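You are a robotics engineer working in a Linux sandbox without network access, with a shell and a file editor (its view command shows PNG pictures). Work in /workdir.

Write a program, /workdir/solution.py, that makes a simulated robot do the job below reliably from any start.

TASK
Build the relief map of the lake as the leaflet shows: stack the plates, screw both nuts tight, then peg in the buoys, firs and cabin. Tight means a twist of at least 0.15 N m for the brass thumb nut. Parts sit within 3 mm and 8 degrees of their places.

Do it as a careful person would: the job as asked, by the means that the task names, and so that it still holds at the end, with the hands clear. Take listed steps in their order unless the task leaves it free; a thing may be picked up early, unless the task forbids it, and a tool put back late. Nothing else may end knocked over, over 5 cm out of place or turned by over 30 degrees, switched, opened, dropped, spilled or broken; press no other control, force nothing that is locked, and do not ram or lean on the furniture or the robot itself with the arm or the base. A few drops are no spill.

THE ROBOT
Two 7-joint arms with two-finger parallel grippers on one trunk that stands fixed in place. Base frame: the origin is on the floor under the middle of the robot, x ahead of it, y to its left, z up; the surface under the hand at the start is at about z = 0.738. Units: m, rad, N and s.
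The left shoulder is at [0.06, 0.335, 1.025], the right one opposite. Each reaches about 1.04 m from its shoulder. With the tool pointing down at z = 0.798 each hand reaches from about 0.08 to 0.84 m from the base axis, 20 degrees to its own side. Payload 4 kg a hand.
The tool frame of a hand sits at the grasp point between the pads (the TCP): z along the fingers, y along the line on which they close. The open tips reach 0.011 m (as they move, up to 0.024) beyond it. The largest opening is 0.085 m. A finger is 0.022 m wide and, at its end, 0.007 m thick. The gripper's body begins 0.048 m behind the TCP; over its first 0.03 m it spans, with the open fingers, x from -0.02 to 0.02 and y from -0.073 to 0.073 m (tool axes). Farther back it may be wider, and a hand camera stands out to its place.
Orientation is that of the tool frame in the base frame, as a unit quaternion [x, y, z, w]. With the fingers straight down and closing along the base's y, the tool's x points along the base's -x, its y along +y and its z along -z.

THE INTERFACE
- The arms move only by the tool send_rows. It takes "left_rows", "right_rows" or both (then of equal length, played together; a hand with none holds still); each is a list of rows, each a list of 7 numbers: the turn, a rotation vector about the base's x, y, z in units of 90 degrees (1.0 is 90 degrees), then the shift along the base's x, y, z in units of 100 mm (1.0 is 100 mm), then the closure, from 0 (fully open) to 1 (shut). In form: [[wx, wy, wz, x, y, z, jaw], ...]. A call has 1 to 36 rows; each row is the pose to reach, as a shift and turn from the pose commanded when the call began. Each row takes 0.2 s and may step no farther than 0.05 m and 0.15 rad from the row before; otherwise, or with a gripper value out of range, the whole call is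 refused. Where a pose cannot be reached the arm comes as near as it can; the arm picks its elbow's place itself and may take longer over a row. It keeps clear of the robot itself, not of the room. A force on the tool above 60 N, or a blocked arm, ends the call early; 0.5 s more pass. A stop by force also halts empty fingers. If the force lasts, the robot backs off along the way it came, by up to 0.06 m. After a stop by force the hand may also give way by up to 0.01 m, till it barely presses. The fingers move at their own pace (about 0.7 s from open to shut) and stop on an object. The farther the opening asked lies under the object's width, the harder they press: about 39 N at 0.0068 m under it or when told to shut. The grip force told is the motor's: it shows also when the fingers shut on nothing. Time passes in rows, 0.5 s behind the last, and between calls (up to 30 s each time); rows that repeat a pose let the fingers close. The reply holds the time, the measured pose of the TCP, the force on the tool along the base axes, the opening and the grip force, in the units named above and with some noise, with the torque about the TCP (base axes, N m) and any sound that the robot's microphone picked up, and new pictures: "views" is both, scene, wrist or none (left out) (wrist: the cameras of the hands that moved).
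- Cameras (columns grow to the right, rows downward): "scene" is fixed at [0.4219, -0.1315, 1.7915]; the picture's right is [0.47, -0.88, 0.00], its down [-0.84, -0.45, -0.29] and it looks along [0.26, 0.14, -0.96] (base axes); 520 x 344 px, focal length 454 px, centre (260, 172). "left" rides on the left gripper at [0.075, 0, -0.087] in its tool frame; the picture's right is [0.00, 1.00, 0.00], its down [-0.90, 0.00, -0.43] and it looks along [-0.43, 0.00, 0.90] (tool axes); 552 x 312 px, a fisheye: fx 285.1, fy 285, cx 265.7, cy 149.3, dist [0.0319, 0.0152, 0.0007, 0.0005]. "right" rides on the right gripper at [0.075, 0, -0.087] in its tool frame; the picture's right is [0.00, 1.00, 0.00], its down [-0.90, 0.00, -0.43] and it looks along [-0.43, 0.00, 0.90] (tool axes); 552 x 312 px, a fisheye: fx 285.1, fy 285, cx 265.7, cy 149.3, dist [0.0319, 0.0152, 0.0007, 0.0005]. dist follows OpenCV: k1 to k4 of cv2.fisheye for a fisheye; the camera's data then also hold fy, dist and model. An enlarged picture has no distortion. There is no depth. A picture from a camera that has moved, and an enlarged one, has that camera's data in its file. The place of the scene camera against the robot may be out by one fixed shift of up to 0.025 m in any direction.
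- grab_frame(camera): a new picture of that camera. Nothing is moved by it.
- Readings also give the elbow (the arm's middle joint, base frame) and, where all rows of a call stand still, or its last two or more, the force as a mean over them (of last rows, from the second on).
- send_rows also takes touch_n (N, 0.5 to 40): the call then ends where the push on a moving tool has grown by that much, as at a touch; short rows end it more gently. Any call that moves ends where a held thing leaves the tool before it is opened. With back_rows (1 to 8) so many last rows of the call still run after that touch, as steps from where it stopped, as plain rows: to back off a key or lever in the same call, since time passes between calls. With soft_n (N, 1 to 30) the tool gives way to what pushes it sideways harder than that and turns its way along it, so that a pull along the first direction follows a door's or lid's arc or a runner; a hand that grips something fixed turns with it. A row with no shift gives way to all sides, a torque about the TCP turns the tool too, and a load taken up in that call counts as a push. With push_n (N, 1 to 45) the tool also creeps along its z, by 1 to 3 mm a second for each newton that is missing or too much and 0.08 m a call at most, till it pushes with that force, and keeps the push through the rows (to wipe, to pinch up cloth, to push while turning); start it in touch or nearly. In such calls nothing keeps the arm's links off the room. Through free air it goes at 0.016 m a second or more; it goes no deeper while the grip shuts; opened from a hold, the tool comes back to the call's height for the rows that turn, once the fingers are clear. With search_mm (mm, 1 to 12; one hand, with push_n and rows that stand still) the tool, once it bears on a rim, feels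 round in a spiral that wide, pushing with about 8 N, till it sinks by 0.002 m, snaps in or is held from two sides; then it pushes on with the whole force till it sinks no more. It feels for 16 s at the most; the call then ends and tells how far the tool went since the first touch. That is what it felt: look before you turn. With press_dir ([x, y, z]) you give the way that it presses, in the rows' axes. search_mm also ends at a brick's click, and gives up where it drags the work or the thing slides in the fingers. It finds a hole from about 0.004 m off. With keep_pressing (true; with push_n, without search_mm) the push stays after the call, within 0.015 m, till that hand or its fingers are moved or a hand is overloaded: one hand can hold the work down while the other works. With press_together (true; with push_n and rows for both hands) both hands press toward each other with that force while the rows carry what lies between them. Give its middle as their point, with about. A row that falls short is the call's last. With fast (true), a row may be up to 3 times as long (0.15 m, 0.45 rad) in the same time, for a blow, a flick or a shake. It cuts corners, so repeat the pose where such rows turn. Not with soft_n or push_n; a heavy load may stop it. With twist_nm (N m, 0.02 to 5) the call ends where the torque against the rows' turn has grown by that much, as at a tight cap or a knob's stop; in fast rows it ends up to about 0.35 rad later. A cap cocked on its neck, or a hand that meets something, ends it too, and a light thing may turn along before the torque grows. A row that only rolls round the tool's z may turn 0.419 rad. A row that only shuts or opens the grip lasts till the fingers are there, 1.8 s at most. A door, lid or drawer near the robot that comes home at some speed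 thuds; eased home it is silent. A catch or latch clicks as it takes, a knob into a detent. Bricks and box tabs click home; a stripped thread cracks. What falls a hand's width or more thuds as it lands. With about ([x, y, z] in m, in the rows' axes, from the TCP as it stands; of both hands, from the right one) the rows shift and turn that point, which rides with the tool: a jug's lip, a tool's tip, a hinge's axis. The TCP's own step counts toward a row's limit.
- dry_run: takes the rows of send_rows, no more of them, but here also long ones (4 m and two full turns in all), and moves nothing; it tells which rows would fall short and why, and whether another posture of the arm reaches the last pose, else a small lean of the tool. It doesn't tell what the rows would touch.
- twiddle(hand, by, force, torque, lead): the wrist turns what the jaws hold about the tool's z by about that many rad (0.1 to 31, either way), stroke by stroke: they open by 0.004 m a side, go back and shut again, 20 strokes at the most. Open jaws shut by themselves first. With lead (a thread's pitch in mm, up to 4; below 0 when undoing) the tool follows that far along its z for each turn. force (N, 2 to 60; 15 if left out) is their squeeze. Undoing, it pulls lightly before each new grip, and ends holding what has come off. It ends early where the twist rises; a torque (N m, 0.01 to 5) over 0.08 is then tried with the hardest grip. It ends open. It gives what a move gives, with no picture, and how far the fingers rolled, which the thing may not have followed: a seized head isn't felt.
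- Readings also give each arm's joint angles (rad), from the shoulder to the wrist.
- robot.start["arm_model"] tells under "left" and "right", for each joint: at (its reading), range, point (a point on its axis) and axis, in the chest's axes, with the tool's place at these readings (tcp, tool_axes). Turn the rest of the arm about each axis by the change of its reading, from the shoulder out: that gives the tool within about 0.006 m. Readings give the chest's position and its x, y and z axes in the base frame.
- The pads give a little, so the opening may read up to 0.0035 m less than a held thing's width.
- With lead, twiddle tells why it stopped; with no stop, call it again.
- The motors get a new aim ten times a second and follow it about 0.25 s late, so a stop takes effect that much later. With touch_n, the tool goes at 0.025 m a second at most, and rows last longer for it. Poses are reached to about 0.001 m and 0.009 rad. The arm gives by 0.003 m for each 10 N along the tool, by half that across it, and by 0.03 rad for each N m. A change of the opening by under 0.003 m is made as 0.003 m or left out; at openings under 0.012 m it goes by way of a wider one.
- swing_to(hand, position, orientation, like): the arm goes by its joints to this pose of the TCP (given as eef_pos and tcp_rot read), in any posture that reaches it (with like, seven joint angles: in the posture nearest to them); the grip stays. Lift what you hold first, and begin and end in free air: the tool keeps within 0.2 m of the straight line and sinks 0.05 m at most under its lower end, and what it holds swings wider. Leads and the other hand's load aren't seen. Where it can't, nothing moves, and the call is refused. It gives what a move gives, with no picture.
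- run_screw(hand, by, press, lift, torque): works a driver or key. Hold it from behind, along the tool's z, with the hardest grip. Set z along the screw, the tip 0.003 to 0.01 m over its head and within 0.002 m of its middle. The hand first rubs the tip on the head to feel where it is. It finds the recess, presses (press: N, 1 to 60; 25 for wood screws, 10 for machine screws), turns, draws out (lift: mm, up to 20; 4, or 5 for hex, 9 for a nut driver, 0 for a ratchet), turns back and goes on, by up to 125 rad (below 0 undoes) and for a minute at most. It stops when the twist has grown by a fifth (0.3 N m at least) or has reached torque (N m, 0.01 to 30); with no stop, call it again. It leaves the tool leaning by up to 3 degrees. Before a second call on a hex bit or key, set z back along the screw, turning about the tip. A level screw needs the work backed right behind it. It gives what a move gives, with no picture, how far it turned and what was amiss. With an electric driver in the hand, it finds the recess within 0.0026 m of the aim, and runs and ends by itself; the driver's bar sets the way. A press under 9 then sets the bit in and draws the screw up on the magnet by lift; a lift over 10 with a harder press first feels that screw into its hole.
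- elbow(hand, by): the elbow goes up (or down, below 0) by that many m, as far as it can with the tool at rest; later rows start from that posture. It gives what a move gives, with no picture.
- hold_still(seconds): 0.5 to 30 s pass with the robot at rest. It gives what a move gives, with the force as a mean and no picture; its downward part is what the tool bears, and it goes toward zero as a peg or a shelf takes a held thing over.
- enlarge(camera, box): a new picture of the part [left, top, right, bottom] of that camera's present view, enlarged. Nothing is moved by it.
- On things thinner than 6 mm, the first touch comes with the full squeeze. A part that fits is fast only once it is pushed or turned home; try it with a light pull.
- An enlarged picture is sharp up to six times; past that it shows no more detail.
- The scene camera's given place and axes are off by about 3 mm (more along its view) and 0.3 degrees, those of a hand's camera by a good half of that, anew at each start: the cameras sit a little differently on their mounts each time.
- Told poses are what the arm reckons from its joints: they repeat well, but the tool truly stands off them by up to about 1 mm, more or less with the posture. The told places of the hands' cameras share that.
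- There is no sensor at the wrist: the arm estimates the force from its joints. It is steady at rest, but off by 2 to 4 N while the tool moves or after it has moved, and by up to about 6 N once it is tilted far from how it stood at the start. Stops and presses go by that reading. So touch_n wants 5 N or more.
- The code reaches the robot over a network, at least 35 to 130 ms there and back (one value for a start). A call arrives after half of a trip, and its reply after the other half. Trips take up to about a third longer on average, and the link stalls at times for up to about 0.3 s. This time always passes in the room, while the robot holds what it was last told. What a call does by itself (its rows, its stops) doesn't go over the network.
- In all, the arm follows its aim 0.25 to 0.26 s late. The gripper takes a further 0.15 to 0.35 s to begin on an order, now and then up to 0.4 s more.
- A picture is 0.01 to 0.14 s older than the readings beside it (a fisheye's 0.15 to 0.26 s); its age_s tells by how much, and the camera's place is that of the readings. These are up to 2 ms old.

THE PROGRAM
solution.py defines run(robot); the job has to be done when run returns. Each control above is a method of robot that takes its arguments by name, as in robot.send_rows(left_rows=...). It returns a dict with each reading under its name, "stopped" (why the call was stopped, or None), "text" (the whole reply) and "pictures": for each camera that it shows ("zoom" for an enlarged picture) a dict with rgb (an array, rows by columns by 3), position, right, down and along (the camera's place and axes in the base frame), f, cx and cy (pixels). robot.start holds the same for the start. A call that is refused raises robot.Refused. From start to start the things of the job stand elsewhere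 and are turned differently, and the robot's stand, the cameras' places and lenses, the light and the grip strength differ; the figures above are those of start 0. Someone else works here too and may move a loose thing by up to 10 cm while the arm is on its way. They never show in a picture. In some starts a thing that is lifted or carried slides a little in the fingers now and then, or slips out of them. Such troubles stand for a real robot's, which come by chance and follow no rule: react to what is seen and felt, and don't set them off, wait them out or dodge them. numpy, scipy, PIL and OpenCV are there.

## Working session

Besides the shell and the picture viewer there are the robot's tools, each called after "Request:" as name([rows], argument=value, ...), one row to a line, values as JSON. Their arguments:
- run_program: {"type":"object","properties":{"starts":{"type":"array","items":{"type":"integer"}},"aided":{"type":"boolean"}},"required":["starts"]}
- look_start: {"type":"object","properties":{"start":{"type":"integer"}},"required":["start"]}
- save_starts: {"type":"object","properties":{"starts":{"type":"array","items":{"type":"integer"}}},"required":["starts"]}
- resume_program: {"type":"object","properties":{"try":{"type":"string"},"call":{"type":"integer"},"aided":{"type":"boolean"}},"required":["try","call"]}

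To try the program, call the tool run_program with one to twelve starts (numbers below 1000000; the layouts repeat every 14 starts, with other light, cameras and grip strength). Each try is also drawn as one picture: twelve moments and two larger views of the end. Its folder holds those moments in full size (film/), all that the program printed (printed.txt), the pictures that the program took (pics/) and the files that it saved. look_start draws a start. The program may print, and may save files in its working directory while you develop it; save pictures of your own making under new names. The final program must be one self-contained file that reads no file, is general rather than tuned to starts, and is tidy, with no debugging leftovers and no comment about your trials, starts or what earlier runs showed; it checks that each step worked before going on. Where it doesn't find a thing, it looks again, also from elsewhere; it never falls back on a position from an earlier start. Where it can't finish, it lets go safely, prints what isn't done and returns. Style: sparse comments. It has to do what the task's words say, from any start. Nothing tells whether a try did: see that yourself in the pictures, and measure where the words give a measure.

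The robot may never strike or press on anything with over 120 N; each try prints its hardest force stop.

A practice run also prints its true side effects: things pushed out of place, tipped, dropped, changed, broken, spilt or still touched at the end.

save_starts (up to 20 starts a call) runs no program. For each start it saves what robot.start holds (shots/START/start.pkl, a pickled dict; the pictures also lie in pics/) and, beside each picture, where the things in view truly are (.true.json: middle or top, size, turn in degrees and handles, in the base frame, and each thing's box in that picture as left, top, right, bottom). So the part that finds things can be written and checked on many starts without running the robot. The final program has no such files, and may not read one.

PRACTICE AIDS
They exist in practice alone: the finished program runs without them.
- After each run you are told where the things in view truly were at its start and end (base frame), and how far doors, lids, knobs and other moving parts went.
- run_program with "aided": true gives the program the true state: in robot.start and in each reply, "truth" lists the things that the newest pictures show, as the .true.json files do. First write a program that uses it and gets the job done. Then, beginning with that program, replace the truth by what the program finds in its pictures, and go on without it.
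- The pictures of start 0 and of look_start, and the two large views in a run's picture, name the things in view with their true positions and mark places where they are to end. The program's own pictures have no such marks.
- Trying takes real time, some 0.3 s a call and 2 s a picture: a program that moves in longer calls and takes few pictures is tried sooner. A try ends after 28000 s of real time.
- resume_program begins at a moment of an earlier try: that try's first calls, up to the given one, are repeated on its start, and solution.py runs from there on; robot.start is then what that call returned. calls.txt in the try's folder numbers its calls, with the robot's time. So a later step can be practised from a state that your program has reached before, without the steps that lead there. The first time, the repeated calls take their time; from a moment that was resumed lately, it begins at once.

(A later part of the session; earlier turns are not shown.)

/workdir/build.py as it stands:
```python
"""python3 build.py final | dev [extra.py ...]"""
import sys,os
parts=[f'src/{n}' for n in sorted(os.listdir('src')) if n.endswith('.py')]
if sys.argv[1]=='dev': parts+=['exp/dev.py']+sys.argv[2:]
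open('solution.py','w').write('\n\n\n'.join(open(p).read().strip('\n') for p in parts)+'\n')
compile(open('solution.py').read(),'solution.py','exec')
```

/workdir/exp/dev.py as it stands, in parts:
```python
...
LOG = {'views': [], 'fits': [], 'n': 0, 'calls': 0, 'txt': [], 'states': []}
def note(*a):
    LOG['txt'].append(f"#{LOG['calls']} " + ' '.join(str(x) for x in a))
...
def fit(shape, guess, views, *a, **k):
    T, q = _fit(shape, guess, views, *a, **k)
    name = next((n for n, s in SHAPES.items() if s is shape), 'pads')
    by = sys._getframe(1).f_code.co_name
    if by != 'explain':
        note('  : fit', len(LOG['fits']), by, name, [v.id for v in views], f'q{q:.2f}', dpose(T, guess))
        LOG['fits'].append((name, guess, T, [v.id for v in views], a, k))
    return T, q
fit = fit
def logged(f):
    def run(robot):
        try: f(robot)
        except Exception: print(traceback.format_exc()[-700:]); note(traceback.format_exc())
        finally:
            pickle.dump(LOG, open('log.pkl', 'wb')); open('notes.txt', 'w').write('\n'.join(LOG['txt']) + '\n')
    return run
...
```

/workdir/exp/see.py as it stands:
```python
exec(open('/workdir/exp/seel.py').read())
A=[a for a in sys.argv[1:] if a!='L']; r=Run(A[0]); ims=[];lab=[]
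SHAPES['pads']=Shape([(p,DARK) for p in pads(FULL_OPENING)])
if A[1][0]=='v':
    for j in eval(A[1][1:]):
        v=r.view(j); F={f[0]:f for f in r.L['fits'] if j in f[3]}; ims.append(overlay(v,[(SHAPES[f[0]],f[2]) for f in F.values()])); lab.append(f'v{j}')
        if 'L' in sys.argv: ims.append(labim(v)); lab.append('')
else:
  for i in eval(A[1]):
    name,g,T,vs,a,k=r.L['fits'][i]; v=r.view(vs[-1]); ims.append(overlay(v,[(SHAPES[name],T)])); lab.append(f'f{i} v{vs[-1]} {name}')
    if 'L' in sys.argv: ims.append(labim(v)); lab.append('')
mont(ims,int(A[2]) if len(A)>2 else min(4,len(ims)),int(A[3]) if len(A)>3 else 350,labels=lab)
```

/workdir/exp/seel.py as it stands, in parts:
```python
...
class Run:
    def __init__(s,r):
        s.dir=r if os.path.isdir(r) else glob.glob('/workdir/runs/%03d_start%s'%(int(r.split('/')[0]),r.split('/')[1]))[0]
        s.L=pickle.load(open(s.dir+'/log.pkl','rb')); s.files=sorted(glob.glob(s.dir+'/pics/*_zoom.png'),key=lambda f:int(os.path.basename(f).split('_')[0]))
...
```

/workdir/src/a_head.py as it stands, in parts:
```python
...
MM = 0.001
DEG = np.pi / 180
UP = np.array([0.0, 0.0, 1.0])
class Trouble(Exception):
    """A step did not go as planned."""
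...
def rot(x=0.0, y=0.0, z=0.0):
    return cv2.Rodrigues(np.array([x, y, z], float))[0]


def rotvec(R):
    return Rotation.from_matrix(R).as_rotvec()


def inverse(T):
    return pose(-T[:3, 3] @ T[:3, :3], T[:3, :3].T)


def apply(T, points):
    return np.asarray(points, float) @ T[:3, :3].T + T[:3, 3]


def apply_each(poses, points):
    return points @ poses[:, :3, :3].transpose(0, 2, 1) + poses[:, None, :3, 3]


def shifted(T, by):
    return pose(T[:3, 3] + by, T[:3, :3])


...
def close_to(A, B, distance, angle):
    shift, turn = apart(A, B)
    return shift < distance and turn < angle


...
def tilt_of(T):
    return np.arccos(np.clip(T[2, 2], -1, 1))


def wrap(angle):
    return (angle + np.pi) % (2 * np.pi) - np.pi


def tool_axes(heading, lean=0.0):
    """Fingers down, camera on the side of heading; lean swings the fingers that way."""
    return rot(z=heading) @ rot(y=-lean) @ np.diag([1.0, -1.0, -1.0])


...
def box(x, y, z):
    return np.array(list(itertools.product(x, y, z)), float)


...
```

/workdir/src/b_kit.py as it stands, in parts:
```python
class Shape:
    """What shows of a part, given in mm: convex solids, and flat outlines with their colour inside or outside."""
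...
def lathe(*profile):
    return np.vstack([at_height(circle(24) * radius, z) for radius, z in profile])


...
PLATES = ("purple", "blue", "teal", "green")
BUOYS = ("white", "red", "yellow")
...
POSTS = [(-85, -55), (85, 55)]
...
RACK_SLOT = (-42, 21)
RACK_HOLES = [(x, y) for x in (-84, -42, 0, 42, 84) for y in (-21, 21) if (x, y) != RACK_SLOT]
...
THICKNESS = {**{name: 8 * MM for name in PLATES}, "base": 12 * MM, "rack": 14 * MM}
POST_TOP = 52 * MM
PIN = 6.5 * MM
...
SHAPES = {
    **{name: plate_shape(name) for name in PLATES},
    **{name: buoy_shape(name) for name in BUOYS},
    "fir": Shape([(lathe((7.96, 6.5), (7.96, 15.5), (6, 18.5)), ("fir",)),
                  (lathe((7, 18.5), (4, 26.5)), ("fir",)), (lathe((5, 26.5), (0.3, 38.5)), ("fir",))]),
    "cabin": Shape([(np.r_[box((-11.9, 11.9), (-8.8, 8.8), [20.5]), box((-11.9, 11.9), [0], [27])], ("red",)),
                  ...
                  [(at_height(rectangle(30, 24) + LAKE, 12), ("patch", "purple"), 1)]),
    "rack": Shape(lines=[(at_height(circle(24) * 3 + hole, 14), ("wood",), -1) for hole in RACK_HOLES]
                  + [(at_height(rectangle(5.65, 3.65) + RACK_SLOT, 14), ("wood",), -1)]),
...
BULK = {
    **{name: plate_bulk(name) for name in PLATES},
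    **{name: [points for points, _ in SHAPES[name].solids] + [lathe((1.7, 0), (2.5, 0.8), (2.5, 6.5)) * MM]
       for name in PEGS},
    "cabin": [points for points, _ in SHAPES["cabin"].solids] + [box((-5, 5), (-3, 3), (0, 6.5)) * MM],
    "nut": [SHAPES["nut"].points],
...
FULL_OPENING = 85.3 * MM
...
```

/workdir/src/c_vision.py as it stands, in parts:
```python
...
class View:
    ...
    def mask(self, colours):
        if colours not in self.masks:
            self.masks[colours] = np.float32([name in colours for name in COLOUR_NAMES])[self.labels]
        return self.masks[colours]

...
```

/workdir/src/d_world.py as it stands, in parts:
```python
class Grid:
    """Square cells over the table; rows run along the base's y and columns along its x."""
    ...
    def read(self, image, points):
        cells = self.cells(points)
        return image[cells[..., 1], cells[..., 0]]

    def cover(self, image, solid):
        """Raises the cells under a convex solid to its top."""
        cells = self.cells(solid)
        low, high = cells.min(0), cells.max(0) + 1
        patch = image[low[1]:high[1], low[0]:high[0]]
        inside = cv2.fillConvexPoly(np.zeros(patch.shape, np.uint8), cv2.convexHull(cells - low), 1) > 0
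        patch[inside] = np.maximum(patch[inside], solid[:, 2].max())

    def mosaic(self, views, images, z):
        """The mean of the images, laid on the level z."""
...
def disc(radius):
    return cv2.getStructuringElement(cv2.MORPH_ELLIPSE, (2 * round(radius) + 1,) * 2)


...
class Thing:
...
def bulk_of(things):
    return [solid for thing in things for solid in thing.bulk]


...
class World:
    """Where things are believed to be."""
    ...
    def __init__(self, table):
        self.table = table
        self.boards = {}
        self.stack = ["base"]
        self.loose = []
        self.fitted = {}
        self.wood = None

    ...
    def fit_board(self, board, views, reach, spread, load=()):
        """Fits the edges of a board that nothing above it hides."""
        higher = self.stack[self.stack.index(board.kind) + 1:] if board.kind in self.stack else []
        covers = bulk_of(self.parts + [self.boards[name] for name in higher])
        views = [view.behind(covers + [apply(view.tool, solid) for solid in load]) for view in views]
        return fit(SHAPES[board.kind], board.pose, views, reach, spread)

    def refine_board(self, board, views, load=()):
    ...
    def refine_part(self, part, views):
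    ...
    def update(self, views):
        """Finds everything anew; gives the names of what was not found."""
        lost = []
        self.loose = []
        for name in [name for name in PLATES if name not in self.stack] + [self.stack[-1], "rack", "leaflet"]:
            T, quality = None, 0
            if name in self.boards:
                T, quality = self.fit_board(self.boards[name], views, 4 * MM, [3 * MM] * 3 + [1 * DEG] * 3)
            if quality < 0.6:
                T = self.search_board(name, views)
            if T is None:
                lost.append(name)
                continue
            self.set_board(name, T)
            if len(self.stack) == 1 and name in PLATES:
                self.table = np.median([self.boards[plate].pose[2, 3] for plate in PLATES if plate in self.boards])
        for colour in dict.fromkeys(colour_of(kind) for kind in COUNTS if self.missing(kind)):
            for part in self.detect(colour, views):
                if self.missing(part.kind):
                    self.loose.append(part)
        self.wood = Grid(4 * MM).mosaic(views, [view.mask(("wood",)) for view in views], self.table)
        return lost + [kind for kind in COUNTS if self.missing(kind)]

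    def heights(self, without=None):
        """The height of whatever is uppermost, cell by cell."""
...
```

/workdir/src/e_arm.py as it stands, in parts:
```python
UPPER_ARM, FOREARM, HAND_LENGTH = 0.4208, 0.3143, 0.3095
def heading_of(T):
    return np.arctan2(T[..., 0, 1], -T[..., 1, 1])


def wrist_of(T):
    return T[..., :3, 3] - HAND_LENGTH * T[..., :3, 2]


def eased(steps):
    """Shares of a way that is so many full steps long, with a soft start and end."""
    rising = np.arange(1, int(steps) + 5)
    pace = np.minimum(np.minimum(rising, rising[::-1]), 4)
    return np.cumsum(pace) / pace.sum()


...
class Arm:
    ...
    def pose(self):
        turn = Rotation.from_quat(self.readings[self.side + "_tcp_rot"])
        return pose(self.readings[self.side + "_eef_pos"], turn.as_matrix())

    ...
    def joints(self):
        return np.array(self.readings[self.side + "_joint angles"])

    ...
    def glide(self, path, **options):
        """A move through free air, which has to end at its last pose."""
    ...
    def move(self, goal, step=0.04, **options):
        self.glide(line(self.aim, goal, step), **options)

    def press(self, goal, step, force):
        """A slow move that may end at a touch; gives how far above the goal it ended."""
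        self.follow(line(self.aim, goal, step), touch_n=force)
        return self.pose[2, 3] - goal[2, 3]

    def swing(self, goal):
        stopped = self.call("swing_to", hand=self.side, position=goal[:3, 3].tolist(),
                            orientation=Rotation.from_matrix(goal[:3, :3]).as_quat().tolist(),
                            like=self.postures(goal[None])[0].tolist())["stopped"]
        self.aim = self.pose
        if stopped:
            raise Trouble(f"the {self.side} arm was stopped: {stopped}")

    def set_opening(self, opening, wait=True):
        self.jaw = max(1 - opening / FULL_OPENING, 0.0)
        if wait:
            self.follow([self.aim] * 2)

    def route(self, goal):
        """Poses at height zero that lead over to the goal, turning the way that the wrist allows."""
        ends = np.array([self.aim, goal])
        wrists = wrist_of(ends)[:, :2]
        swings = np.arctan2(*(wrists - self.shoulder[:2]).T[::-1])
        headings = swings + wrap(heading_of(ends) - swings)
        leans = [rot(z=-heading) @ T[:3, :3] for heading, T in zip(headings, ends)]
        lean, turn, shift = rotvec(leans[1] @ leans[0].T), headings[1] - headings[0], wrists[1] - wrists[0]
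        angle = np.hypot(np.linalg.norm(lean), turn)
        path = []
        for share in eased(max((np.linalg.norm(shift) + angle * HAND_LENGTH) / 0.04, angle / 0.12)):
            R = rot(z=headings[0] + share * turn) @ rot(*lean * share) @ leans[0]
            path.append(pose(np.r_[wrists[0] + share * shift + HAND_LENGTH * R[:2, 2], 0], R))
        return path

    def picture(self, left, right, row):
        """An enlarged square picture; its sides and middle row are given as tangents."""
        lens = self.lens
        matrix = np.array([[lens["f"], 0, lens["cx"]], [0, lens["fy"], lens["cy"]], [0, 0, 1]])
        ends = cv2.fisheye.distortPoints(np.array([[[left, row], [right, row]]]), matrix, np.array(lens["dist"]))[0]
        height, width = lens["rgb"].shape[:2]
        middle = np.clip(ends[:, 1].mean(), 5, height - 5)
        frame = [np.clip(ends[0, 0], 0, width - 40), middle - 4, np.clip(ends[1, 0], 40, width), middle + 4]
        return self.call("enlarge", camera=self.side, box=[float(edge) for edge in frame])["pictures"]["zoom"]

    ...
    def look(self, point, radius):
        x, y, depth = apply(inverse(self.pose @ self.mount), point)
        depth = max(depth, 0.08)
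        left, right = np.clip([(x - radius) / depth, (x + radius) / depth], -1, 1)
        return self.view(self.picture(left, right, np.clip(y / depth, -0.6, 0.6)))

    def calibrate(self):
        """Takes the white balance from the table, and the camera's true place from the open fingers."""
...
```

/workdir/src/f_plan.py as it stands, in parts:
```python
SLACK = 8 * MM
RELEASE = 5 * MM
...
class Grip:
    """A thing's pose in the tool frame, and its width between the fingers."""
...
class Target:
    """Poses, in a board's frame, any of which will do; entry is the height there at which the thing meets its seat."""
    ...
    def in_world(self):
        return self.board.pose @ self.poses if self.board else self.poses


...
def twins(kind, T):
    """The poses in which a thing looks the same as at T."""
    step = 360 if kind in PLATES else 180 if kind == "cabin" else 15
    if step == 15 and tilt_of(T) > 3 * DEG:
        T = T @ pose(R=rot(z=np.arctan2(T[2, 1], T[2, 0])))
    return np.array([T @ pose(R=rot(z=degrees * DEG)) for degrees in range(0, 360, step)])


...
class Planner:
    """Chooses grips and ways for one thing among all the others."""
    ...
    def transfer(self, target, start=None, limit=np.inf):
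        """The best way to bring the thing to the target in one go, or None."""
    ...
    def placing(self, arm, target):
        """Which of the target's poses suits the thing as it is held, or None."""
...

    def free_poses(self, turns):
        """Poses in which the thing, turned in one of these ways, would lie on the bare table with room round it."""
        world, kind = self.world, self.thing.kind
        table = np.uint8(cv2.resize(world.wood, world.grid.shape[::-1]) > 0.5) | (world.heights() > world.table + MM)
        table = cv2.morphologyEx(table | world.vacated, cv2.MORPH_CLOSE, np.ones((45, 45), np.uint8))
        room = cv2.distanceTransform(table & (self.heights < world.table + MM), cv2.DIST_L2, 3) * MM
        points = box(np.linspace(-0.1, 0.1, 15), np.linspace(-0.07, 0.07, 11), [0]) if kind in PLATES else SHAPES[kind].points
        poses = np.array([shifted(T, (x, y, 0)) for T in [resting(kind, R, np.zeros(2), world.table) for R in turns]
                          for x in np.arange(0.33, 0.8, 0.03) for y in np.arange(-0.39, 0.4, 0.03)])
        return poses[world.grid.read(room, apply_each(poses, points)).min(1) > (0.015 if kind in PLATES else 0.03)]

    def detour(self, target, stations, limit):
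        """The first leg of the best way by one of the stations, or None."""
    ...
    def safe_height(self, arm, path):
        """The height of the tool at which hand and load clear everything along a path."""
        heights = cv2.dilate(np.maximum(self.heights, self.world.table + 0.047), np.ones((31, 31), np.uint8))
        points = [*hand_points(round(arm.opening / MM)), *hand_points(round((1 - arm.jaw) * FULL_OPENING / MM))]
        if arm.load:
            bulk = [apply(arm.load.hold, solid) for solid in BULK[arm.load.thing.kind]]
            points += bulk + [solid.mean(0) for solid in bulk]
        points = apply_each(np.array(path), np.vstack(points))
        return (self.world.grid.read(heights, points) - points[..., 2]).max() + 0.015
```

```bash
cd /workdir && python3 - <<'E'
p='src/f_plan.py'; s=open(p).read()
a=s.index('        table = np.uint8(cv2.resize'); b=s.index('        points = box(np.linspace(-0.1')
s=s[:a]+"        room = cv2.distanceTransform(world.tabletop & (self.heights < world.table + MM), cv2.DIST_L2, 3) * MM\n"+s[b:]
open(p,'w').write(s)
p='src/d_world.py'; s=open(p).read()
s=s.replace("self.wood = None","self.tabletop = None")
s=s.replace('''        self.wood = Grid(4 * MM).mosaic(views, [view.mask(("wood",)) for view in views], self.table)
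''','''        wood = Grid(4 * MM).mosaic(views, [view.mask(("wood",)) for view in views], self.table)
        tabletop = (cv2.resize(wood, self.grid.shape[::-1]) > 0.5) | (self.heights() > self.table + MM)
        self.tabletop = cv2.morphologyEx(np.uint8(tabletop), cv2.MORPH_CLOSE, np.ones((45, 45), np.uint8))
''')
s=s.replace('''        covers = bulk_of(self.parts + [self.boards[name] for name in higher])
''','''        shape, covers = SHAPES[board.kind], bulk_of(self.parts + [self.boards[name] for name in higher])
        if board.kind == "base" and higher:
            shape, covers = SHAPES["posts"], bulk_of(self.parts)
''').replace("return fit(SHAPES[board.kind], board.pose, views, reach, spread)","return fit(shape, board.pose, views, reach, spread)")
open(p,'w').write(s)
p='src/b_kit.py'; s=open(p).read()
s=s.replace('''    "rack": Shape(lines''','''    "posts": Shape([(lathe((3, 44), (3, 51), (2, 52)) + [*post, 0], ("brass", "knurl")) for post in POSTS]),
    "rack": Shape(lines''')
open(p,'w').write(s)
E
cat > src/g_job.py <<'E'
def words(kind):
    return kind + (" plate" if kind in PLATES else " buoy" if kind in BUOYS else "")


def hole_target(board, kind, holes):
    """A part in one of these holes, or near enough to drop the rest of the way."""
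    top = THICKNESS[board.kind]
    options = [(T, short * 0.25) for hole in holes for short in (0, 2.5)
               for T in twins(kind, pose((hole[0] * MM, hole[1] * MM, top - PIN + short * MM)))]
    return Target(board, *map(np.array, zip(*options)), entry=top)


class Job:
    def __init__(self, robot):
        readings = dict(robot.start)
        self.robot = robot
        self.arms = [Arm(robot, side, readings) for side in ("left", "right")]
        self.world = World(table=0.738)
        self.calibrated, self.tight = set(), set()
        self.random = np.random.default_rng(0)

    def planner(self, thing=None):
        return Planner(self.world, self.arms, thing)

    # Moving and looking

    def travel(self, arm, goal, above=0.0):
        """Rises, and crosses over to stand at least so far above the goal."""
        path = arm.route(goal)
        level = shifted(arm.aim, -arm.aim[2, 3] * UP)
        safe = self.planner(arm.load and arm.load.thing).safe_height(arm, [level] + path)
        if arm.aim[2, 3] < safe - 5 * MM:
            arm.move(shifted(level, safe * UP), 0.02)
        heights = np.linspace(arm.aim[2, 3], max(safe, goal[2, 3] + above), 2)
        way = np.cumsum(np.minimum(np.minimum(np.arange(len(path)), np.arange(len(path))[::-1]) + 1, 4))
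        path = [shifted(T, np.interp(share, [0, 1], heights) * UP) for T, share in zip(path, way / way[-1])]
        arm.glide(path)
E
python3 - <<'E'
# route takes the heights itself
p='/workdir/src/e_arm.py'; s=open(p).read()
a=s.index('    def route('); b=s.index('    def picture(')
s=s[:a]+'''    def route(self, goal):
        """Poses that lead over to the goal, turning the way that the wrist allows."""
        ends = np.array([self.aim, goal])
        points = np.c_[wrist_of(ends)[:, :2], ends[:, 2, 3]]
        swings = np.arctan2(points[:, 1] - self.shoulder[1], points[:, 0] - self.shoulder[0])
        headings = swings + wrap(heading_of(ends) - swings)
        leans = [rot(z=-heading) @ T[:3, :3] for heading, T in zip(headings, ends)]
        lean, turn, shift = rotvec(leans[1] @ leans[0].T), headings[1] - headings[0], points[1] - points[0]
        angle = np.hypot(np.linalg.norm(lean), turn)
        sweep = HAND_LENGTH * (np.linalg.norm(lean) + abs(turn) * np.linalg.norm(ends[:, :2, 2], axis=1).max())
        path = []
        for share in eased(max((np.linalg.norm(shift) + sweep) / 0.04, angle / 0.12)):
            R = rot(z=headings[0] + share * turn) @ rot(*lean * share) @ leans[0]
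            path.append(pose(points[0] + share * shift + HAND_LENGTH * R[:, 2] * [1, 1, 0], R))
        return path

'''+s[b:]
open(p,'w').write(s)
p='/workdir/src/f_plan.py'; s=open(p).read()
s=s.replace('''        points = apply_each(np.array(path), np.vstack(points))
        return (self.world.grid.read(heights, points) - points[..., 2]).max() + 0.015''','''        path = np.array(path)
        points = apply_each(path, np.vstack(points))
        return (self.world.grid.read(heights, points) - points[..., 2] + path[:, 2:3, 3]).max() + 0.015''')
open(p,'w').write(s)
p='/workdir/src/g_job.py'; s=open(p).read()
s=s[:s.index('    def travel(')]+'''    def travel(self, arm, goal, above=0.0):
        """Rises, and crosses over to stand at least so far above the goal."""
        safe = self.planner(arm.load and arm.load.thing).safe_height(arm, [arm.aim] + arm.route(goal))
        if arm.aim[2, 3] < safe - 5 * MM:
            arm.move(shifted(arm.aim, (safe - arm.aim[2, 3]) * UP), 0.02)
        goal = shifted(goal, max(safe - goal[2, 3], above) * UP)
        try:
            arm.glide(arm.route(goal))
        except Trouble:
            if arm.readings["stopped"]:
                raise
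        if not close_to(arm.pose, goal, 3 * MM, 1.5 * DEG) or abs(arm.joints[::2]).max() > 2.9:
            arm.swing(shifted(goal, 0.04 * UP))
            arm.move(goal)

    def park(self, arm):
        rest = pose((0.3, 0.42 * arm.sign, 1.03), tool_axes(0))
        if not close_to(arm.aim, rest, 0.01, 3 * DEG):
            self.travel(arm, rest)

    def engage(self, arm):
        for other in self.arms:
            if other is not arm:
                self.park(other)

    def sweep(self, arm, side):
        """Pictures of one half of the table."""
        pictures = []
        arm.set_opening(FULL_OPENING, wait=False)
        for ahead, lean in ((0.56, 10), (0.75, 20), (0.37, 10)):
            station = pose((ahead, side * arm.sign, 1.07), tool_axes(0, lean * DEG))
            if arm in self.calibrated:
                self.travel(arm, station)
            else:
                arm.swing(station)
                arm.move(station)
                arm.calibrate()
                self.calibrated.add(arm)
            pictures += [arm.picture(-0.8, 0.06, -0.3), arm.picture(-0.06, 0.8, -0.3)]
        views = [arm.view(picture) for picture in pictures]
        self.park(arm)
        return views

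    def survey(self):
        """Finds everything, from further viewpoints if need be; gives what stays unseen."""
        views = []
        for side in (0.3, 0.16, 0.5):
            for arm in sorted(self.arms, key=lambda arm: arm.sign * arm.pose[1, 3]):
                views += self.sweep(arm, side)
            lost = self.world.update(views)
            if not lost:
                break
        return lost

    def look_twice(self, arm, tool, point, radius):
        """Views from either side, above a tool pose."""
        views = []
        for side in (0.03, -0.03):
            self.travel(arm, shifted(tool, side * tool[:3, 1] * [1, 1, 0]), 0.05)
            views.append(arm.look(point, radius))
        return views

    def inspect(self, arm, tool, thing):
        self.engage(arm)
        arm.set_opening(FULL_OPENING, wait=False)
        if thing.kind in PLATES:
            self.world.refine_board(thing, self.look_twice(arm, tool, thing.centre, 0.13))
        else:
            self.world.refine_part(thing, self.look_twice(arm, tool, thing.centre, 0.05))

    # Choosing

    def rack_holes(self, part):
        rack = self.world.boards.get("rack")
        taken = [other.centre for other in self.world.loose if other is not part]
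        return [hole for hole in ([RACK_SLOT] if part.kind == "cabin" else RACK_HOLES) if rack and part.kind != "nut"
                and all(np.linalg.norm(apply(inverse(rack.pose), point)[:2] / MM - hole) > 25 for point in taken)]

    def stations(self, thing):
        """Places where a thing can be put down to be gripped anew."""
        stations = []
        if thing.kind not in PLATES:
            stations = [hole_target(self.world.boards["rack"], thing.kind, [hole]) for hole in self.rack_holes(thing)]
        if stations and thing.upright:
            return stations
        rest = np.eye(3) if thing.upright else thing.pose[:3, :3]
        turns = [rot(z=degrees * DEG) @ rest for degrees in range(0, 360, 15)]
        poses = self.random.permutation(self.planner(thing).free_poses(turns))[:150]
        return stations + [Target(None, twins(thing.kind, T)) for T in poses]

    def plan(self, thing, target):
        planner = self.planner(thing)
        plan = planner.transfer(target)
        if plan is None or plan.cost > 4.5:
            plan = planner.detour(target, self.stations(thing), plan.cost - 0.5 if plan else np.inf) or plan
        if plan is None:
            raise Trouble(f"no way to grip the {words(thing.kind)}")
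        return plan

    # Taking and putting

    def take(self, thing, plan):
        arm, grip, tool = plan.arm, plan.grip, plan.source
        self.engage(arm)
        arm.set_opening(grip.width + SLACK, wait=False)
        self.travel(arm, tool, 0.04)
        arm.move(tool, 0.005, touch_n=12)
        view = arm.look(thing.centre, SHAPES[thing.kind].radius + 0.012)
        seen, quality = self.fit_near_hand(thing.kind, thing.pose, view)
        if quality < 0.4 or not close_to(seen, thing.pose, 3 * MM, 6 * DEG):
            raise Trouble(f"the {words(thing.kind)} has moved")
        if thing.kind not in PLATES:
            sideways = tool[:3, 1] * ((apply(seen, SHAPES[thing.kind].centre) - tool[:3, 3]) @ tool[:3, 1])
            if np.linalg.norm(sideways) > 0.5 * MM:
                arm.move(shifted(tool, sideways))
        hold = inverse(arm.pose) @ seen @ inverse(thing.pose) @ tool @ grip.hold
        arm.set_opening(0)
        if abs(arm.opening - grip.width) > 4.5 * MM:
            raise Trouble(f"the fingers missed the {words(thing.kind)}")
        if thing.kind not in PLATES:
            hold[1, 3] = 0
        arm.load = Grip(hold, arm.opening, thing=thing)

    @staticmethod
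    def fit_near_hand(kind, guess, view):
        """One view tells little about a small part's distance, so that is kept."""
        if kind in PLATES:
            return fit(SHAPES[kind], guess, [view], 5 * MM, [3 * MM] * 3 + [3 * DEG] * 3)
        ray, across = apply(guess, SHAPES[kind].centre) - view.eye, view.tool[:3, 1]
        ray /= np.linalg.norm(ray)
        return fit(SHAPES[kind], guess, [view], 3 * MM, [2 * MM, MM, 0.05 * MM, 0.3 * DEG, 3 * DEG, 0.3 * DEG],
                   np.c_[np.cross(across, ray), across, ray])

    def check_hold(self, arm):
        """Sees how the load sits in the fingers; tells whether it has stayed as it was."""
        load, thing = arm.load, arm.load.thing
        thing.pose = arm.pose @ load.hold
        view = arm.look(thing.centre, SHAPES[thing.kind].radius + 0.012)
        thing.pose, quality = self.fit_near_hand(thing.kind, view.tool @ load.hold, view)
        if quality < 0.4 or arm.opening < load.width - 4 * MM:
            raise Trouble(f"the {words(thing.kind)} has slipped")
        before, load.hold = load.hold, inverse(view.tool) @ thing.pose
        return close_to(before, load.hold, 1.5 * MM, (1.5 if thing.kind in PLATES else 4) * DEG)

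    def fetch(self, thing, target):
        """Takes a thing up so that it can go to the target, by way of other places if need be."""
        for _ in range(4):
            plan = self.plan(thing, target)
            self.inspect(plan.arm, plan.source, thing)
            plan = self.planner(thing).transfer(plan.target) or self.plan(thing, target)
            self.take(thing, plan)
            if plan.target is target:
                return plan
            self.put(plan)
        raise Trouble(f"no good grip on the {words(thing.kind)}")

    def bring(self, plan):
        """Carries the load over its place and takes a close look at both."""
        arm, target, load = plan.arm, plan.target, plan.arm.load
        goal = target.in_world()[plan.choice]
        tool = goal @ inverse(load.hold)
        views = self.look_twice(arm, tool, goal[:3, 3], 0.12) if target.board else self.travel(arm, tool)
        if not self.check_hold(arm):
            plan.choice = self.planner(load.thing).placing(arm, target)
            if plan.choice is None:
                raise Trouble(f"the {words(load.thing.kind)} has slid too far")
        if target.board:
            self.world.refine_board(target.board, views, [apply(load.hold, solid) for solid in BULK[load.thing.kind]])

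    def enter(self, plan, depth):
        """Lowers the load so far into its seat, feeling for it round the place seen; gives the seated tool pose."""
        arm, target, load = plan.arm, plan.target, plan.arm.load
        goal = target.in_world()[plan.choice]
        rim = target.entry - target.poses[plan.choice, 2, 3]
        depth = min(depth, rim)
        for offset in ((0, 0), (0, 0), (1.5, 0), (-1.5, 0), (0, 1.2), (0, -1.2), (3, 0), (-3, 0)):
            tool = goal @ inverse(load.hold)
            tool = shifted(tool, rot(z=heading_of(tool))[:, :2] @ offset * MM)
            if arm.aim[2, 3] > tool[2, 3] + rim + 0.01:
                self.travel(arm, tool, rim + 0.015)
            arm.move(shifted(tool, (rim + 4 * MM) * UP), 0.005, touch_n=12)
            if not self.check_hold(arm):
                continue
            short = arm.press(shifted(tool, (rim - depth) * UP), 1.2 * MM, 10)
            if self.check_hold(arm) and short < 0.35 * depth:
                return tool
            arm.move(shifted(tool, (rim + 4 * MM) * UP))
            self.check_hold(arm)
        raise Trouble(f"the {words(load.thing.kind)} does not go in")

    def release(self, arm):
        load = arm.load
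        load.thing.pose = arm.pose @ load.hold
        arm.set_opening(load.width + RELEASE)
        arm.load = None
        arm.move(shifted(arm.aim, 0.05 * UP), 0.012)

    def put(self, plan):
        arm, target, thing = plan.arm, plan.target, plan.arm.load.thing
        self.bring(plan)
        if target.board:
            tool = self.enter(plan, 6 * MM)
            if thing.kind in PLATES:
                arm.press(tool, 3 * MM, 12)
        else:
            tool = target.poses[plan.choice] @ inverse(arm.load.hold)
            self.travel(arm, tool)
            arm.move(shifted(tool, 4 * MM * UP), 0.005, touch_n=12)
            arm.press(shifted(tool, -MM * UP), MM, 6)
        self.release(arm)
        if target.board:
            thing.pose = target.in_world()[0]

    # The steps

    def clear_away(self, part):
        self.put(self.fetch(part, hole_target(self.world.boards["rack"], part.kind, self.rack_holes(part))))

    def in_the_way(self, plate):
        """The loose parts on or by a plate and the base."""
        grid = self.world.grid
        image = np.zeros(grid.shape, np.float32)
        for solid in plate.bulk + self.world.boards["base"].bulk:
            grid.cover(image, solid)
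        image = cv2.dilate(image, disc(5))
        return [part for part in self.world.loose if grid.read(image, np.vstack(part.bulk)).any()]

    def stack(self, plate):
        world, base = self.world, self.world.boards["base"]
        for part in self.in_the_way(plate):
            self.clear_away(part)
        target = Target(base, pose(sum(THICKNESS[name] for name in world.stack) * UP)[None], entry=POST_TOP)
        plan = self.fetch(plate, target)
        self.put(plan)
        self.inspect(plan.arm, shifted(plan.arm.aim, -0.05 * UP), plate)
        if not close_to(plate.pose, target.in_world()[0], 2.5 * MM, 1.5 * DEG):
            raise Trouble(f"the {words(plate.kind)} does not lie flat on the stack")
        world.stack.append(plate.kind)

    def build(self):
        for name in PLATES[len(self.world.stack) - 1:]:
            self.stack(self.world.boards[name])


def run(robot):
    job = Job(robot)
    print(job.survey())
    job.build()
'''
open(p,'w').write(s)
p='/workdir/exp/dev.py'; s=open(p).read()
s=s.replace("def logged(f):",'''def desc(x):
    if isinstance(x, Thing): return f"{x.kind}@{np.round(x.pose[:3,3]/MM).astype(int).tolist()}" + ('' if x.upright else f'tilt{tilt_of(x.pose)/DEG:.0f}')
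    if isinstance(x, Plan):
        G = x.target.in_world()[x.choice or 0] @ inverse(x.grip.hold)
        o = lambda T: f"h{heading_of(T)/DEG:.0f} l{np.arctan2(T[2,0],-T[2,2])/DEG:.0f}"
        return f"[{x.arm.side} c{x.cost:.1f} g{x.grip.cost:.1f} w{x.grip.width/MM:.0f} {o(x.source)} -> {x.target.board.kind if x.target.board else 'table'} {np.round(G[:2,3]/MM).astype(int).tolist()} {o(G)}]"
    if isinstance(x, (list, tuple)): return '(' + ','.join(desc(y) for y in x) + ')'
    if isinstance(x, float): return f'{x:.4f}'
    return str(x) if isinstance(x, (str, bool, int, np.bool_)) else ''
def trace(cls, name, before=False, state=False):
    if not hasattr(cls, name): return
    f = getattr(cls, name)
    def g(self, *a, **k):
        if before: note(name.upper(), *map(desc, a))
        t = time.process_time()
        r = f(self, *a, **k)
        if not before: note(' ' + name, *map(desc, a), '=', desc(r), f'{time.process_time()-t:.0f}s')
        if state:
            note('  : state', len(LOG['states']))
            LOG['states'].append((LOG['calls'], __import__('zlib').compress(pickle.dumps(dict(
                w={k: v for k, v in vars(self.world).items() if k not in ('boards', 'loose', 'fitted')},
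                boards={k: v.pose for k, v in self.world.boards.items()}, loose=[(p.kind, p.pose) for p in self.world.loose],
                fitted={k: (p.kind, p.pose) for k, p in self.world.fitted.items()}, tight=self.tight,
                arms=[{k: getattr(a, k) for k in ('told_mount', 'mount', 'balance', 'aim', 'jaw')} | {'lens': {k: v for k, v in a.lens.items() if k != 'rgb'}} for a in self.arms])))))
        if name == 'survey': note(' world', round(self.world.table, 4), *map(desc, list(self.world.boards.values()) + self.world.loose))
        return r
    setattr(cls, name, g)
for n in ('stack', 'clear_away', 'screw', 'peg', 'take', 'recover'): trace(Job, n, before=True, state=n != 'take')
trace(Job, 'survey', state=True)
for n in ('plan',): trace(Job, n)
trace(Arm, 'press'); trace(World, 'refine_part')
_tinit = Trouble.__init__
def tinit(self, *a): _tinit(self, *a); note('TROUBLE', *a)
Trouble.__init__ = tinit
def restore(job, blob):
    S = pickle.loads(__import__('zlib').decompress(blob)); w = job.world; vars(w).update(S['w'])
    w.boards = {k: Thing(k, T) for k, T in S['boards'].items()}; w.loose = [Thing(*p) for p in S['loose']]; w.fitted = {k: Thing(*p) for k, p in S['fitted'].items()}
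    job.tight = S['tight']
    for a, d in zip(job.arms, S['arms']): vars(a).update(d); a.lens['rgb'] = np.zeros((312, 552, 3)); job.calibrated.add(a)
def logged(f):''')
open(p,'w').write(s)
E
cd /workdir; python3 build.py dev; cat > n.sh <<'E'
#!/bin/bash
# n.sh RUN/START [level 0|1|2] [from to]
d=$(printf "runs/%03d_start%s" ${1%/*} ${1#*/})
awk -v l=${2:-0} -v a=${3:-0} -v b=${4:-99999} '{n=substr($1,2)+0; if($1!~/^#/)n=p; p=n; if(n<a||n>b)next; if($2=="."&&l<2)next; if($2==":"&&l<1)next; print}' $d/notes.txt | sed 's/, /,/g; s/  */ /g' | cut -c1-${W:-420}
E
chmod +x n.sh
```

```text
(no output)
```

Request:
run_program(starts=[0])

```text
start 0: the program ran to its end; ended at 203 s after 117 calls; force stops 0; side effects: relief yellow3 is still touched; picture: runs/009_start0/film.png
truly, at the start (base frame, m): purple contour plate middle [0.766, 0.263, 0.741], turned -93.0 degrees; blue contour plate middle [0.593, -0.233, 0.741], turned -89.0 degrees; teal contour plate middle [0.529, 0.28, 0.741], turned -78.0 degrees; green contour plate middle [0.766, -0.238, 0.741], turned -91.0 degrees; red buoy peg middle [0.827, 0.2, 0.763], turned 18.0 degrees; red buoy peg middle [0.534, -0.228, 0.763], turned 159.0 degrees; yellow buoy peg middle [0.741, -0.25, 0.755], turned -12.0 degrees; yellow buoy peg middle [0.587, -0.306, 0.763], turned 55.0 degrees; white buoy peg middle [0.646, 0.104, 0.755], turned 138.0 degrees; white buoy peg middle [0.608, 0.026, 0.743], turned -106.0 degrees; little fir middle [0.57, 0.324, 0.765], turned -88.0 degrees; little fir middle [0.499, -0.107, 0.757], turned -160.0 degrees; little fir middle [0.674, -0.106, 0.757], turned -1.0 degrees; little cabin middle [0.459, -0.152, 0.751], turned 30.0 degrees; brass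 thumb nut middle [0.712, -0.397, 0.744], turned -166.0 degrees; brass thumb nut middle [0.642, -0.39, 0.744], turned 160.0 degrees
truly, at the end (base frame, m): purple contour plate middle [0.74, 0.019, 0.755], turned -89.0 degrees; blue contour plate middle [0.593, -0.233, 0.741], turned -89.0 degrees; teal contour plate middle [0.529, 0.28, 0.741], turned -78.0 degrees; green contour plate middle [0.766, -0.238, 0.741], turned -91.0 degrees; red buoy peg middle [0.568, 0.025, 0.761], turned -28.0 degrees; red buoy peg middle [0.538, 0.077, 0.761], turned -165.0 degrees; yellow buoy peg middle [0.741, -0.25, 0.755], turned -12.0 degrees; yellow buoy peg middle [0.545, -0.057, 0.772], turned 77.0 degrees; white buoy peg middle [0.646, 0.104, 0.755], turned 138.0 degrees; white buoy peg middle [0.608, 0.026, 0.743], turned -106.0 degrees; little fir middle [0.57, 0.324, 0.765], turned -88.0 degrees; little fir middle [0.499, -0.107, 0.757], turned -160.0 degrees; little fir middle [0.674, -0.106, 0.757], turned -1.0 degrees; little cabin middle [0.459, -0.152, 0.751], turned 30.0 degrees; brass thumb nut middle [0.712, -0.397, 0.744], turned -166.0 degrees; brass thumb nut middle [0.642, -0.39, 0.744], turned 160.0 degrees
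[]
.clear_away(part)
    ~~~~~~~~~~~~~~~^^^^^^
  File "solution.py", line 1523, in g
    r = f(self, *a, **k)
  File "solution.py", line 1437, in clear_away
    self.put(self.fetch(part, hole_target(self.world.boards["rack"], part.kind, self.rack_holes(part))))
    ~~~~~~~~^^^^^^^^^^^^^^^^^^^^^^^^^^^^^^^^^^^^^^^^^^^^^^^^^^^^^^^^^^^^^^^^^^^^^^^^^^^^^^^^^^^^^^^^^^^^
  File "solution.py", line 1422, in put
    tool = self.enter(plan, 6 * MM)
  File "solution.py", line 1402, in enter
    if not self.check_hold(arm):
           ~~~~~~~~~~~~~~~^^^^^
  File "solution.py", line 1361, in check_hold
    raise Trouble(f"the {words(thing.kind)} has slipped")
<run_path>.Trouble: the yellow buoy has slipped
```

```bash
cd /workdir && ./n.sh 9/0 1 | head -90
```

```text
#3 : fit 0 calibrate pads [1] q0.82 d[0.1,0.7,0.7] r[0.0,-0.0,0.1]
#3 : fit 1 calibrate pads [2] q0.83 d[0.0,-0.0,0.0] r[0.0,0.0,0.0]
#15 : fit 2 calibrate pads [10] q0.86 d[0.2,-1.1,-3.3] r[0.0,0.0,-0.0]
#15 : fit 3 calibrate pads [11] q0.89 d[0.0,-0.0,0.0] r[0.0,0.0,-0.0]
#24 : fit 4 search_board purple [3,4,5,6] q0.99 d[1.0,-1.3,0.3] r[-0.1,0.1,-0.2]
#24 : fit 5 search_board purple [3,4,5,6] q0.76 d[1.0,-1.3,0.4] r[-0.1,0.0,-0.2]
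#24 : fit 6 search_board blue [12,13,16,17] q0.97 d[0.2,-0.4,0.7] r[0.1,-0.3,0.9]
#24 : fit 7 search_board blue [12,13,16,17] q0.76 d[0.2,-0.4,0.7] r[0.1,-0.3,0.9]
#24 : fit 8 search_board teal [3,4,7,8] q0.96 d[-0.3,0.1,-1.1] r[-0.3,0.0,0.2]
#24 : fit 9 search_board teal [3,4,7,8] q0.53 d[-0.2,0.2,-0.8] r[-0.4,-0.0,0.2]
#24 : fit 10 search_board green [12,13,14,15] q1.00 d[-2.1,-1.3,0.6] r[0.2,-0.7,-0.9]
#24 : fit 11 search_board green [12,13,14,15] q0.53 d[-2.1,-1.2,0.6] r[0.1,-0.6,-0.9]
#24 : fit 12 search_board base [4,6,12,14] q0.45 d[1.8,-0.8,-1.6] r[0.0,-0.0,0.8]
#24 : fit 13 search_board base [4,6,12,14] q0.67 d[0.3,-0.5,2.5] r[0.1,-0.0,0.6]
#24 : fit 14 search_board rack [4,8,12,16] q0.68 d[1.2,-0.9,0.3] r[0.1,-0.0,0.1]
#24 : fit 15 search_board rack [4,8,12,16] q0.85 d[1.2,-0.9,0.3] r[0.1,-0.0,0.1]
#24 : fit 16 search_board leaflet [6,14] q0.65 d[0.9,1.6,-1.6] r[0.1,-0.0,0.2]
#24 survey = () 10s
#24 : state 0
#24 world 0.7386 purple@[765,263,738] blue@[592,-232,739] teal@[528,280,738] green@[766,-237,739] base@[740,20,741] rack@[547,31,739] leaflet@[869,78,737] white@[645,104,739] white@[590,32,745]tilt90 cabin@[458,-152,739] red@[533,-228,747] red@[826,200,746] yellow@[587,-306,747] yellow@[741,-249,739] fir@[569,324,745] fir@[673,-106,739] fir@[499,-106,739] nut@[712,-397,739] nut@[641,-389,739]
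#24 STACK purple@[765,263,738]
#24 CLEAR_AWAY red@[826,200,746]
#24 plan red@[826,200,746] = [left c0.5 g0.4 w12 h-16 l20 -> rack [543,-53] h-45 l20] 2s
#28 : fit 17 refine_part red [18,19] q0.97 d[0.0,0.0,0.5] r[-0.0,0.0,-0.6]
#28 refine_part red@[826,200,747] (,) = 1s
#28 TAKE red@[826,200,747] [left c0.5 g0.4 w12 h-15 l20 -> rack [543,-53] h-45 l20]
#31 : fit 18 fit_near_hand red [20] q0.55 d[-0.2,-0.1,-0.1] r[0.2,0.9,0.0]
#38 : fit 19 fit_near_hand red [23] q0.57 d[-1.0,1.1,-0.0] r[3.9,3.5,-0.0]
#38 : fit 20 fit_board rack [21,22] q1.00 d[0.2,-0.5,-0.7] r[-0.0,0.0,-0.2]
#41 : fit 21 fit_near_hand red [24] q0.48 d[0.2,-0.4,0.1] r[-2.0,-1.3,0.0]
#42 press 0.0012 10 = 0.0053 0s
#43 : fit 22 fit_near_hand red [25] q0.61 d[0.7,-1.2,-0.0] r[-2.2,-1.2,0.0]
#45 : fit 23 fit_near_hand red [26] q0.61 d[-0.0,0.0,0.0] r[-0.0,-0.1,0.0]
#47 : fit 24 fit_near_hand red [27] q0.58 d[-0.0,0.0,0.0] r[0.0,0.0,0.0]
#48 press 0.0012 10 = 0.0002 0s
#49 : fit 25 fit_near_hand red [28] q0.65 d[-0.0,-0.1,-0.0] r[-0.1,0.0,-0.0]
#51 : state 1
#51 plan purple@[765,263,738] = [left c2.1 g1.4 w54 h-93 l15 -> base [697,11] h-89 l15] 0s
#55 : fit 26 fit_board purple [29,30] q0.74 d[0.9,0.0,0.6] r[0.2,-0.1,0.1]
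#55 TAKE purple@[766,263,739] [left c2.9 g1.4 w54 h-93 l15 -> base [697,11] h-89 l15]
#59 : fit 27 fit_near_hand purple [31] q1.00 d[-0.3,0.3,-0.8] r[-0.1,-0.1,0.0]
#66 : fit 28 fit_near_hand purple [34] q0.98 d[1.8,1.5,-1.4] r[0.4,-0.0,1.0]
#66 : fit 29 fit_board base [32,33] q1.00 d[0.1,-0.1,-0.0] r[0.0,-0.0,0.2]
#69 : fit 30 fit_near_hand purple [35] q0.95 d[-0.1,-0.0,0.1] r[0.1,0.0,0.0]
#70 press 0.0012 10 = 0.0001 0s
#71 : fit 31 fit_near_hand purple [36] q0.99 d[0.2,0.0,-0.3] r[0.1,-0.2,-0.0]
#72 press 0.0030 12 = 0.0006 0s
#78 : fit 32 fit_board purple [37,38] q0.75 d[-0.8,-0.3,-0.2] r[-0.3,-1.2,0.2]
#78 : state 2
#78 STACK blue@[592,-232,739]
#78 CLEAR_AWAY red@[533,-228,747]
#78 plan red@[533,-228,747] = [right c0.2 g0.2 w12 h8 l-0 -> rack [538,77] h45 l0] 1s
#83 : fit 33 refine_part red [39,40] q0.78 d[-0.0,-0.0,-0.0] r[0.0,0.0,1.1]
#83 refine_part red@[533,-227,746] (,) = 1s
#83 TAKE red@[533,-227,746] [right c0.2 g0.2 w12 h9 l-0 -> rack [538,77] h45 l0]
#86 : fit 34 fit_near_hand red [41] q0.81 d[-0.1,-0.2,-0.2] r[-0.2,1.2,0.0]
#93 : fit 35 fit_near_hand red [44] q0.70 d[0.5,0.4,-0.5] r[-0.2,0.1,0.0]
#93 : fit 36 fit_board rack [42,43] q0.63 d[0.7,0.1,-1.1] r[0.1,-0.0,-0.2]
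#96 : fit 37 fit_near_hand red [45] q0.78 d[0.0,-0.0,-0.0] r[-0.0,-0.0,0.0]
#97 press 0.0012 10 = 0.0008 0s
#98 : fit 38 fit_near_hand red [46] q0.76 d[-0.0,-0.0,0.0] r[-0.1,0.0,-0.0]
#100 : state 3
#100 CLEAR_AWAY yellow@[587,-306,747]
#100 plan yellow@[587,-306,747] = [right c0.3 g0.3 w12 h2 l-0 -> rack [546,-56] h30 l0] 1s
#104 : fit 39 refine_part yellow [47,48] q0.73 d[-0.0,-0.0,-0.0] r[0.0,0.0,0.8]
#104 refine_part yellow@[588,-306,747] (,) = 0s
#104 TAKE yellow@[588,-306,747] [right c0.3 g0.3 w12 h7 l-0 -> rack [546,-56] h30 l0]
#107 : fit 40 fit_near_hand yellow [49] q0.41 d[-0.4,0.1,-0.4] r[-0.4,2.5,-0.0]
#114 : fit 41 fit_near_hand yellow [52] q0.47 d[0.8,0.5,-0.3] r[1.0,-0.9,0.0]
#114 : fit 42 fit_board rack [50,51] q0.82 d[-0.3,0.2,0.8] r[0.0,0.1,0.1]
#117 : fit 43 fit_near_hand yellow [53] q0.37 d[0.0,0.0,-0.0] r[0.2,-0.0,0.0]
#117 TROUBLE the yellow buoy has slipped
#117 Traceback (most recent call last):
 File "solution.py",line 1549,in run
 try: f(robot)
 ~^^^^^^^
 File "solution.py",line 1468,in run
 job.build()
 ~~~~~~~~~^^
 File "solution.py",line 1462,in build
 self.stack(self.world.boards[name])
 ~~~~~~~~~~^^^^^^^^^^^^^^^^^^^^^^^^^
 File "solution.py",line 1523,in g
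 r = f(self,*a,**k)
 File "solution.py",line 1451,in stack
 self.clear_away(part)
 ~~~~~~~~~~~~~~~^^^^^^
 File "solution.py",line 1523,in g
 r = f(self,*a,**k)
 File "solution.py",line 1437,in clear_away
```

```bash
cd /workdir && wc -l src/* | tail -9; python3 exp/see.py 9/0 "[18,19,21,22,40,43,26,32]" L 6 260
```

```text
  104 src/a_head.py
  150 src/b_kit.py
  223 src/c_vision.py
  314 src/d_world.py
  171 src/e_arm.py
  226 src/f_plan.py
  274 src/g_job.py
 1462 total
```

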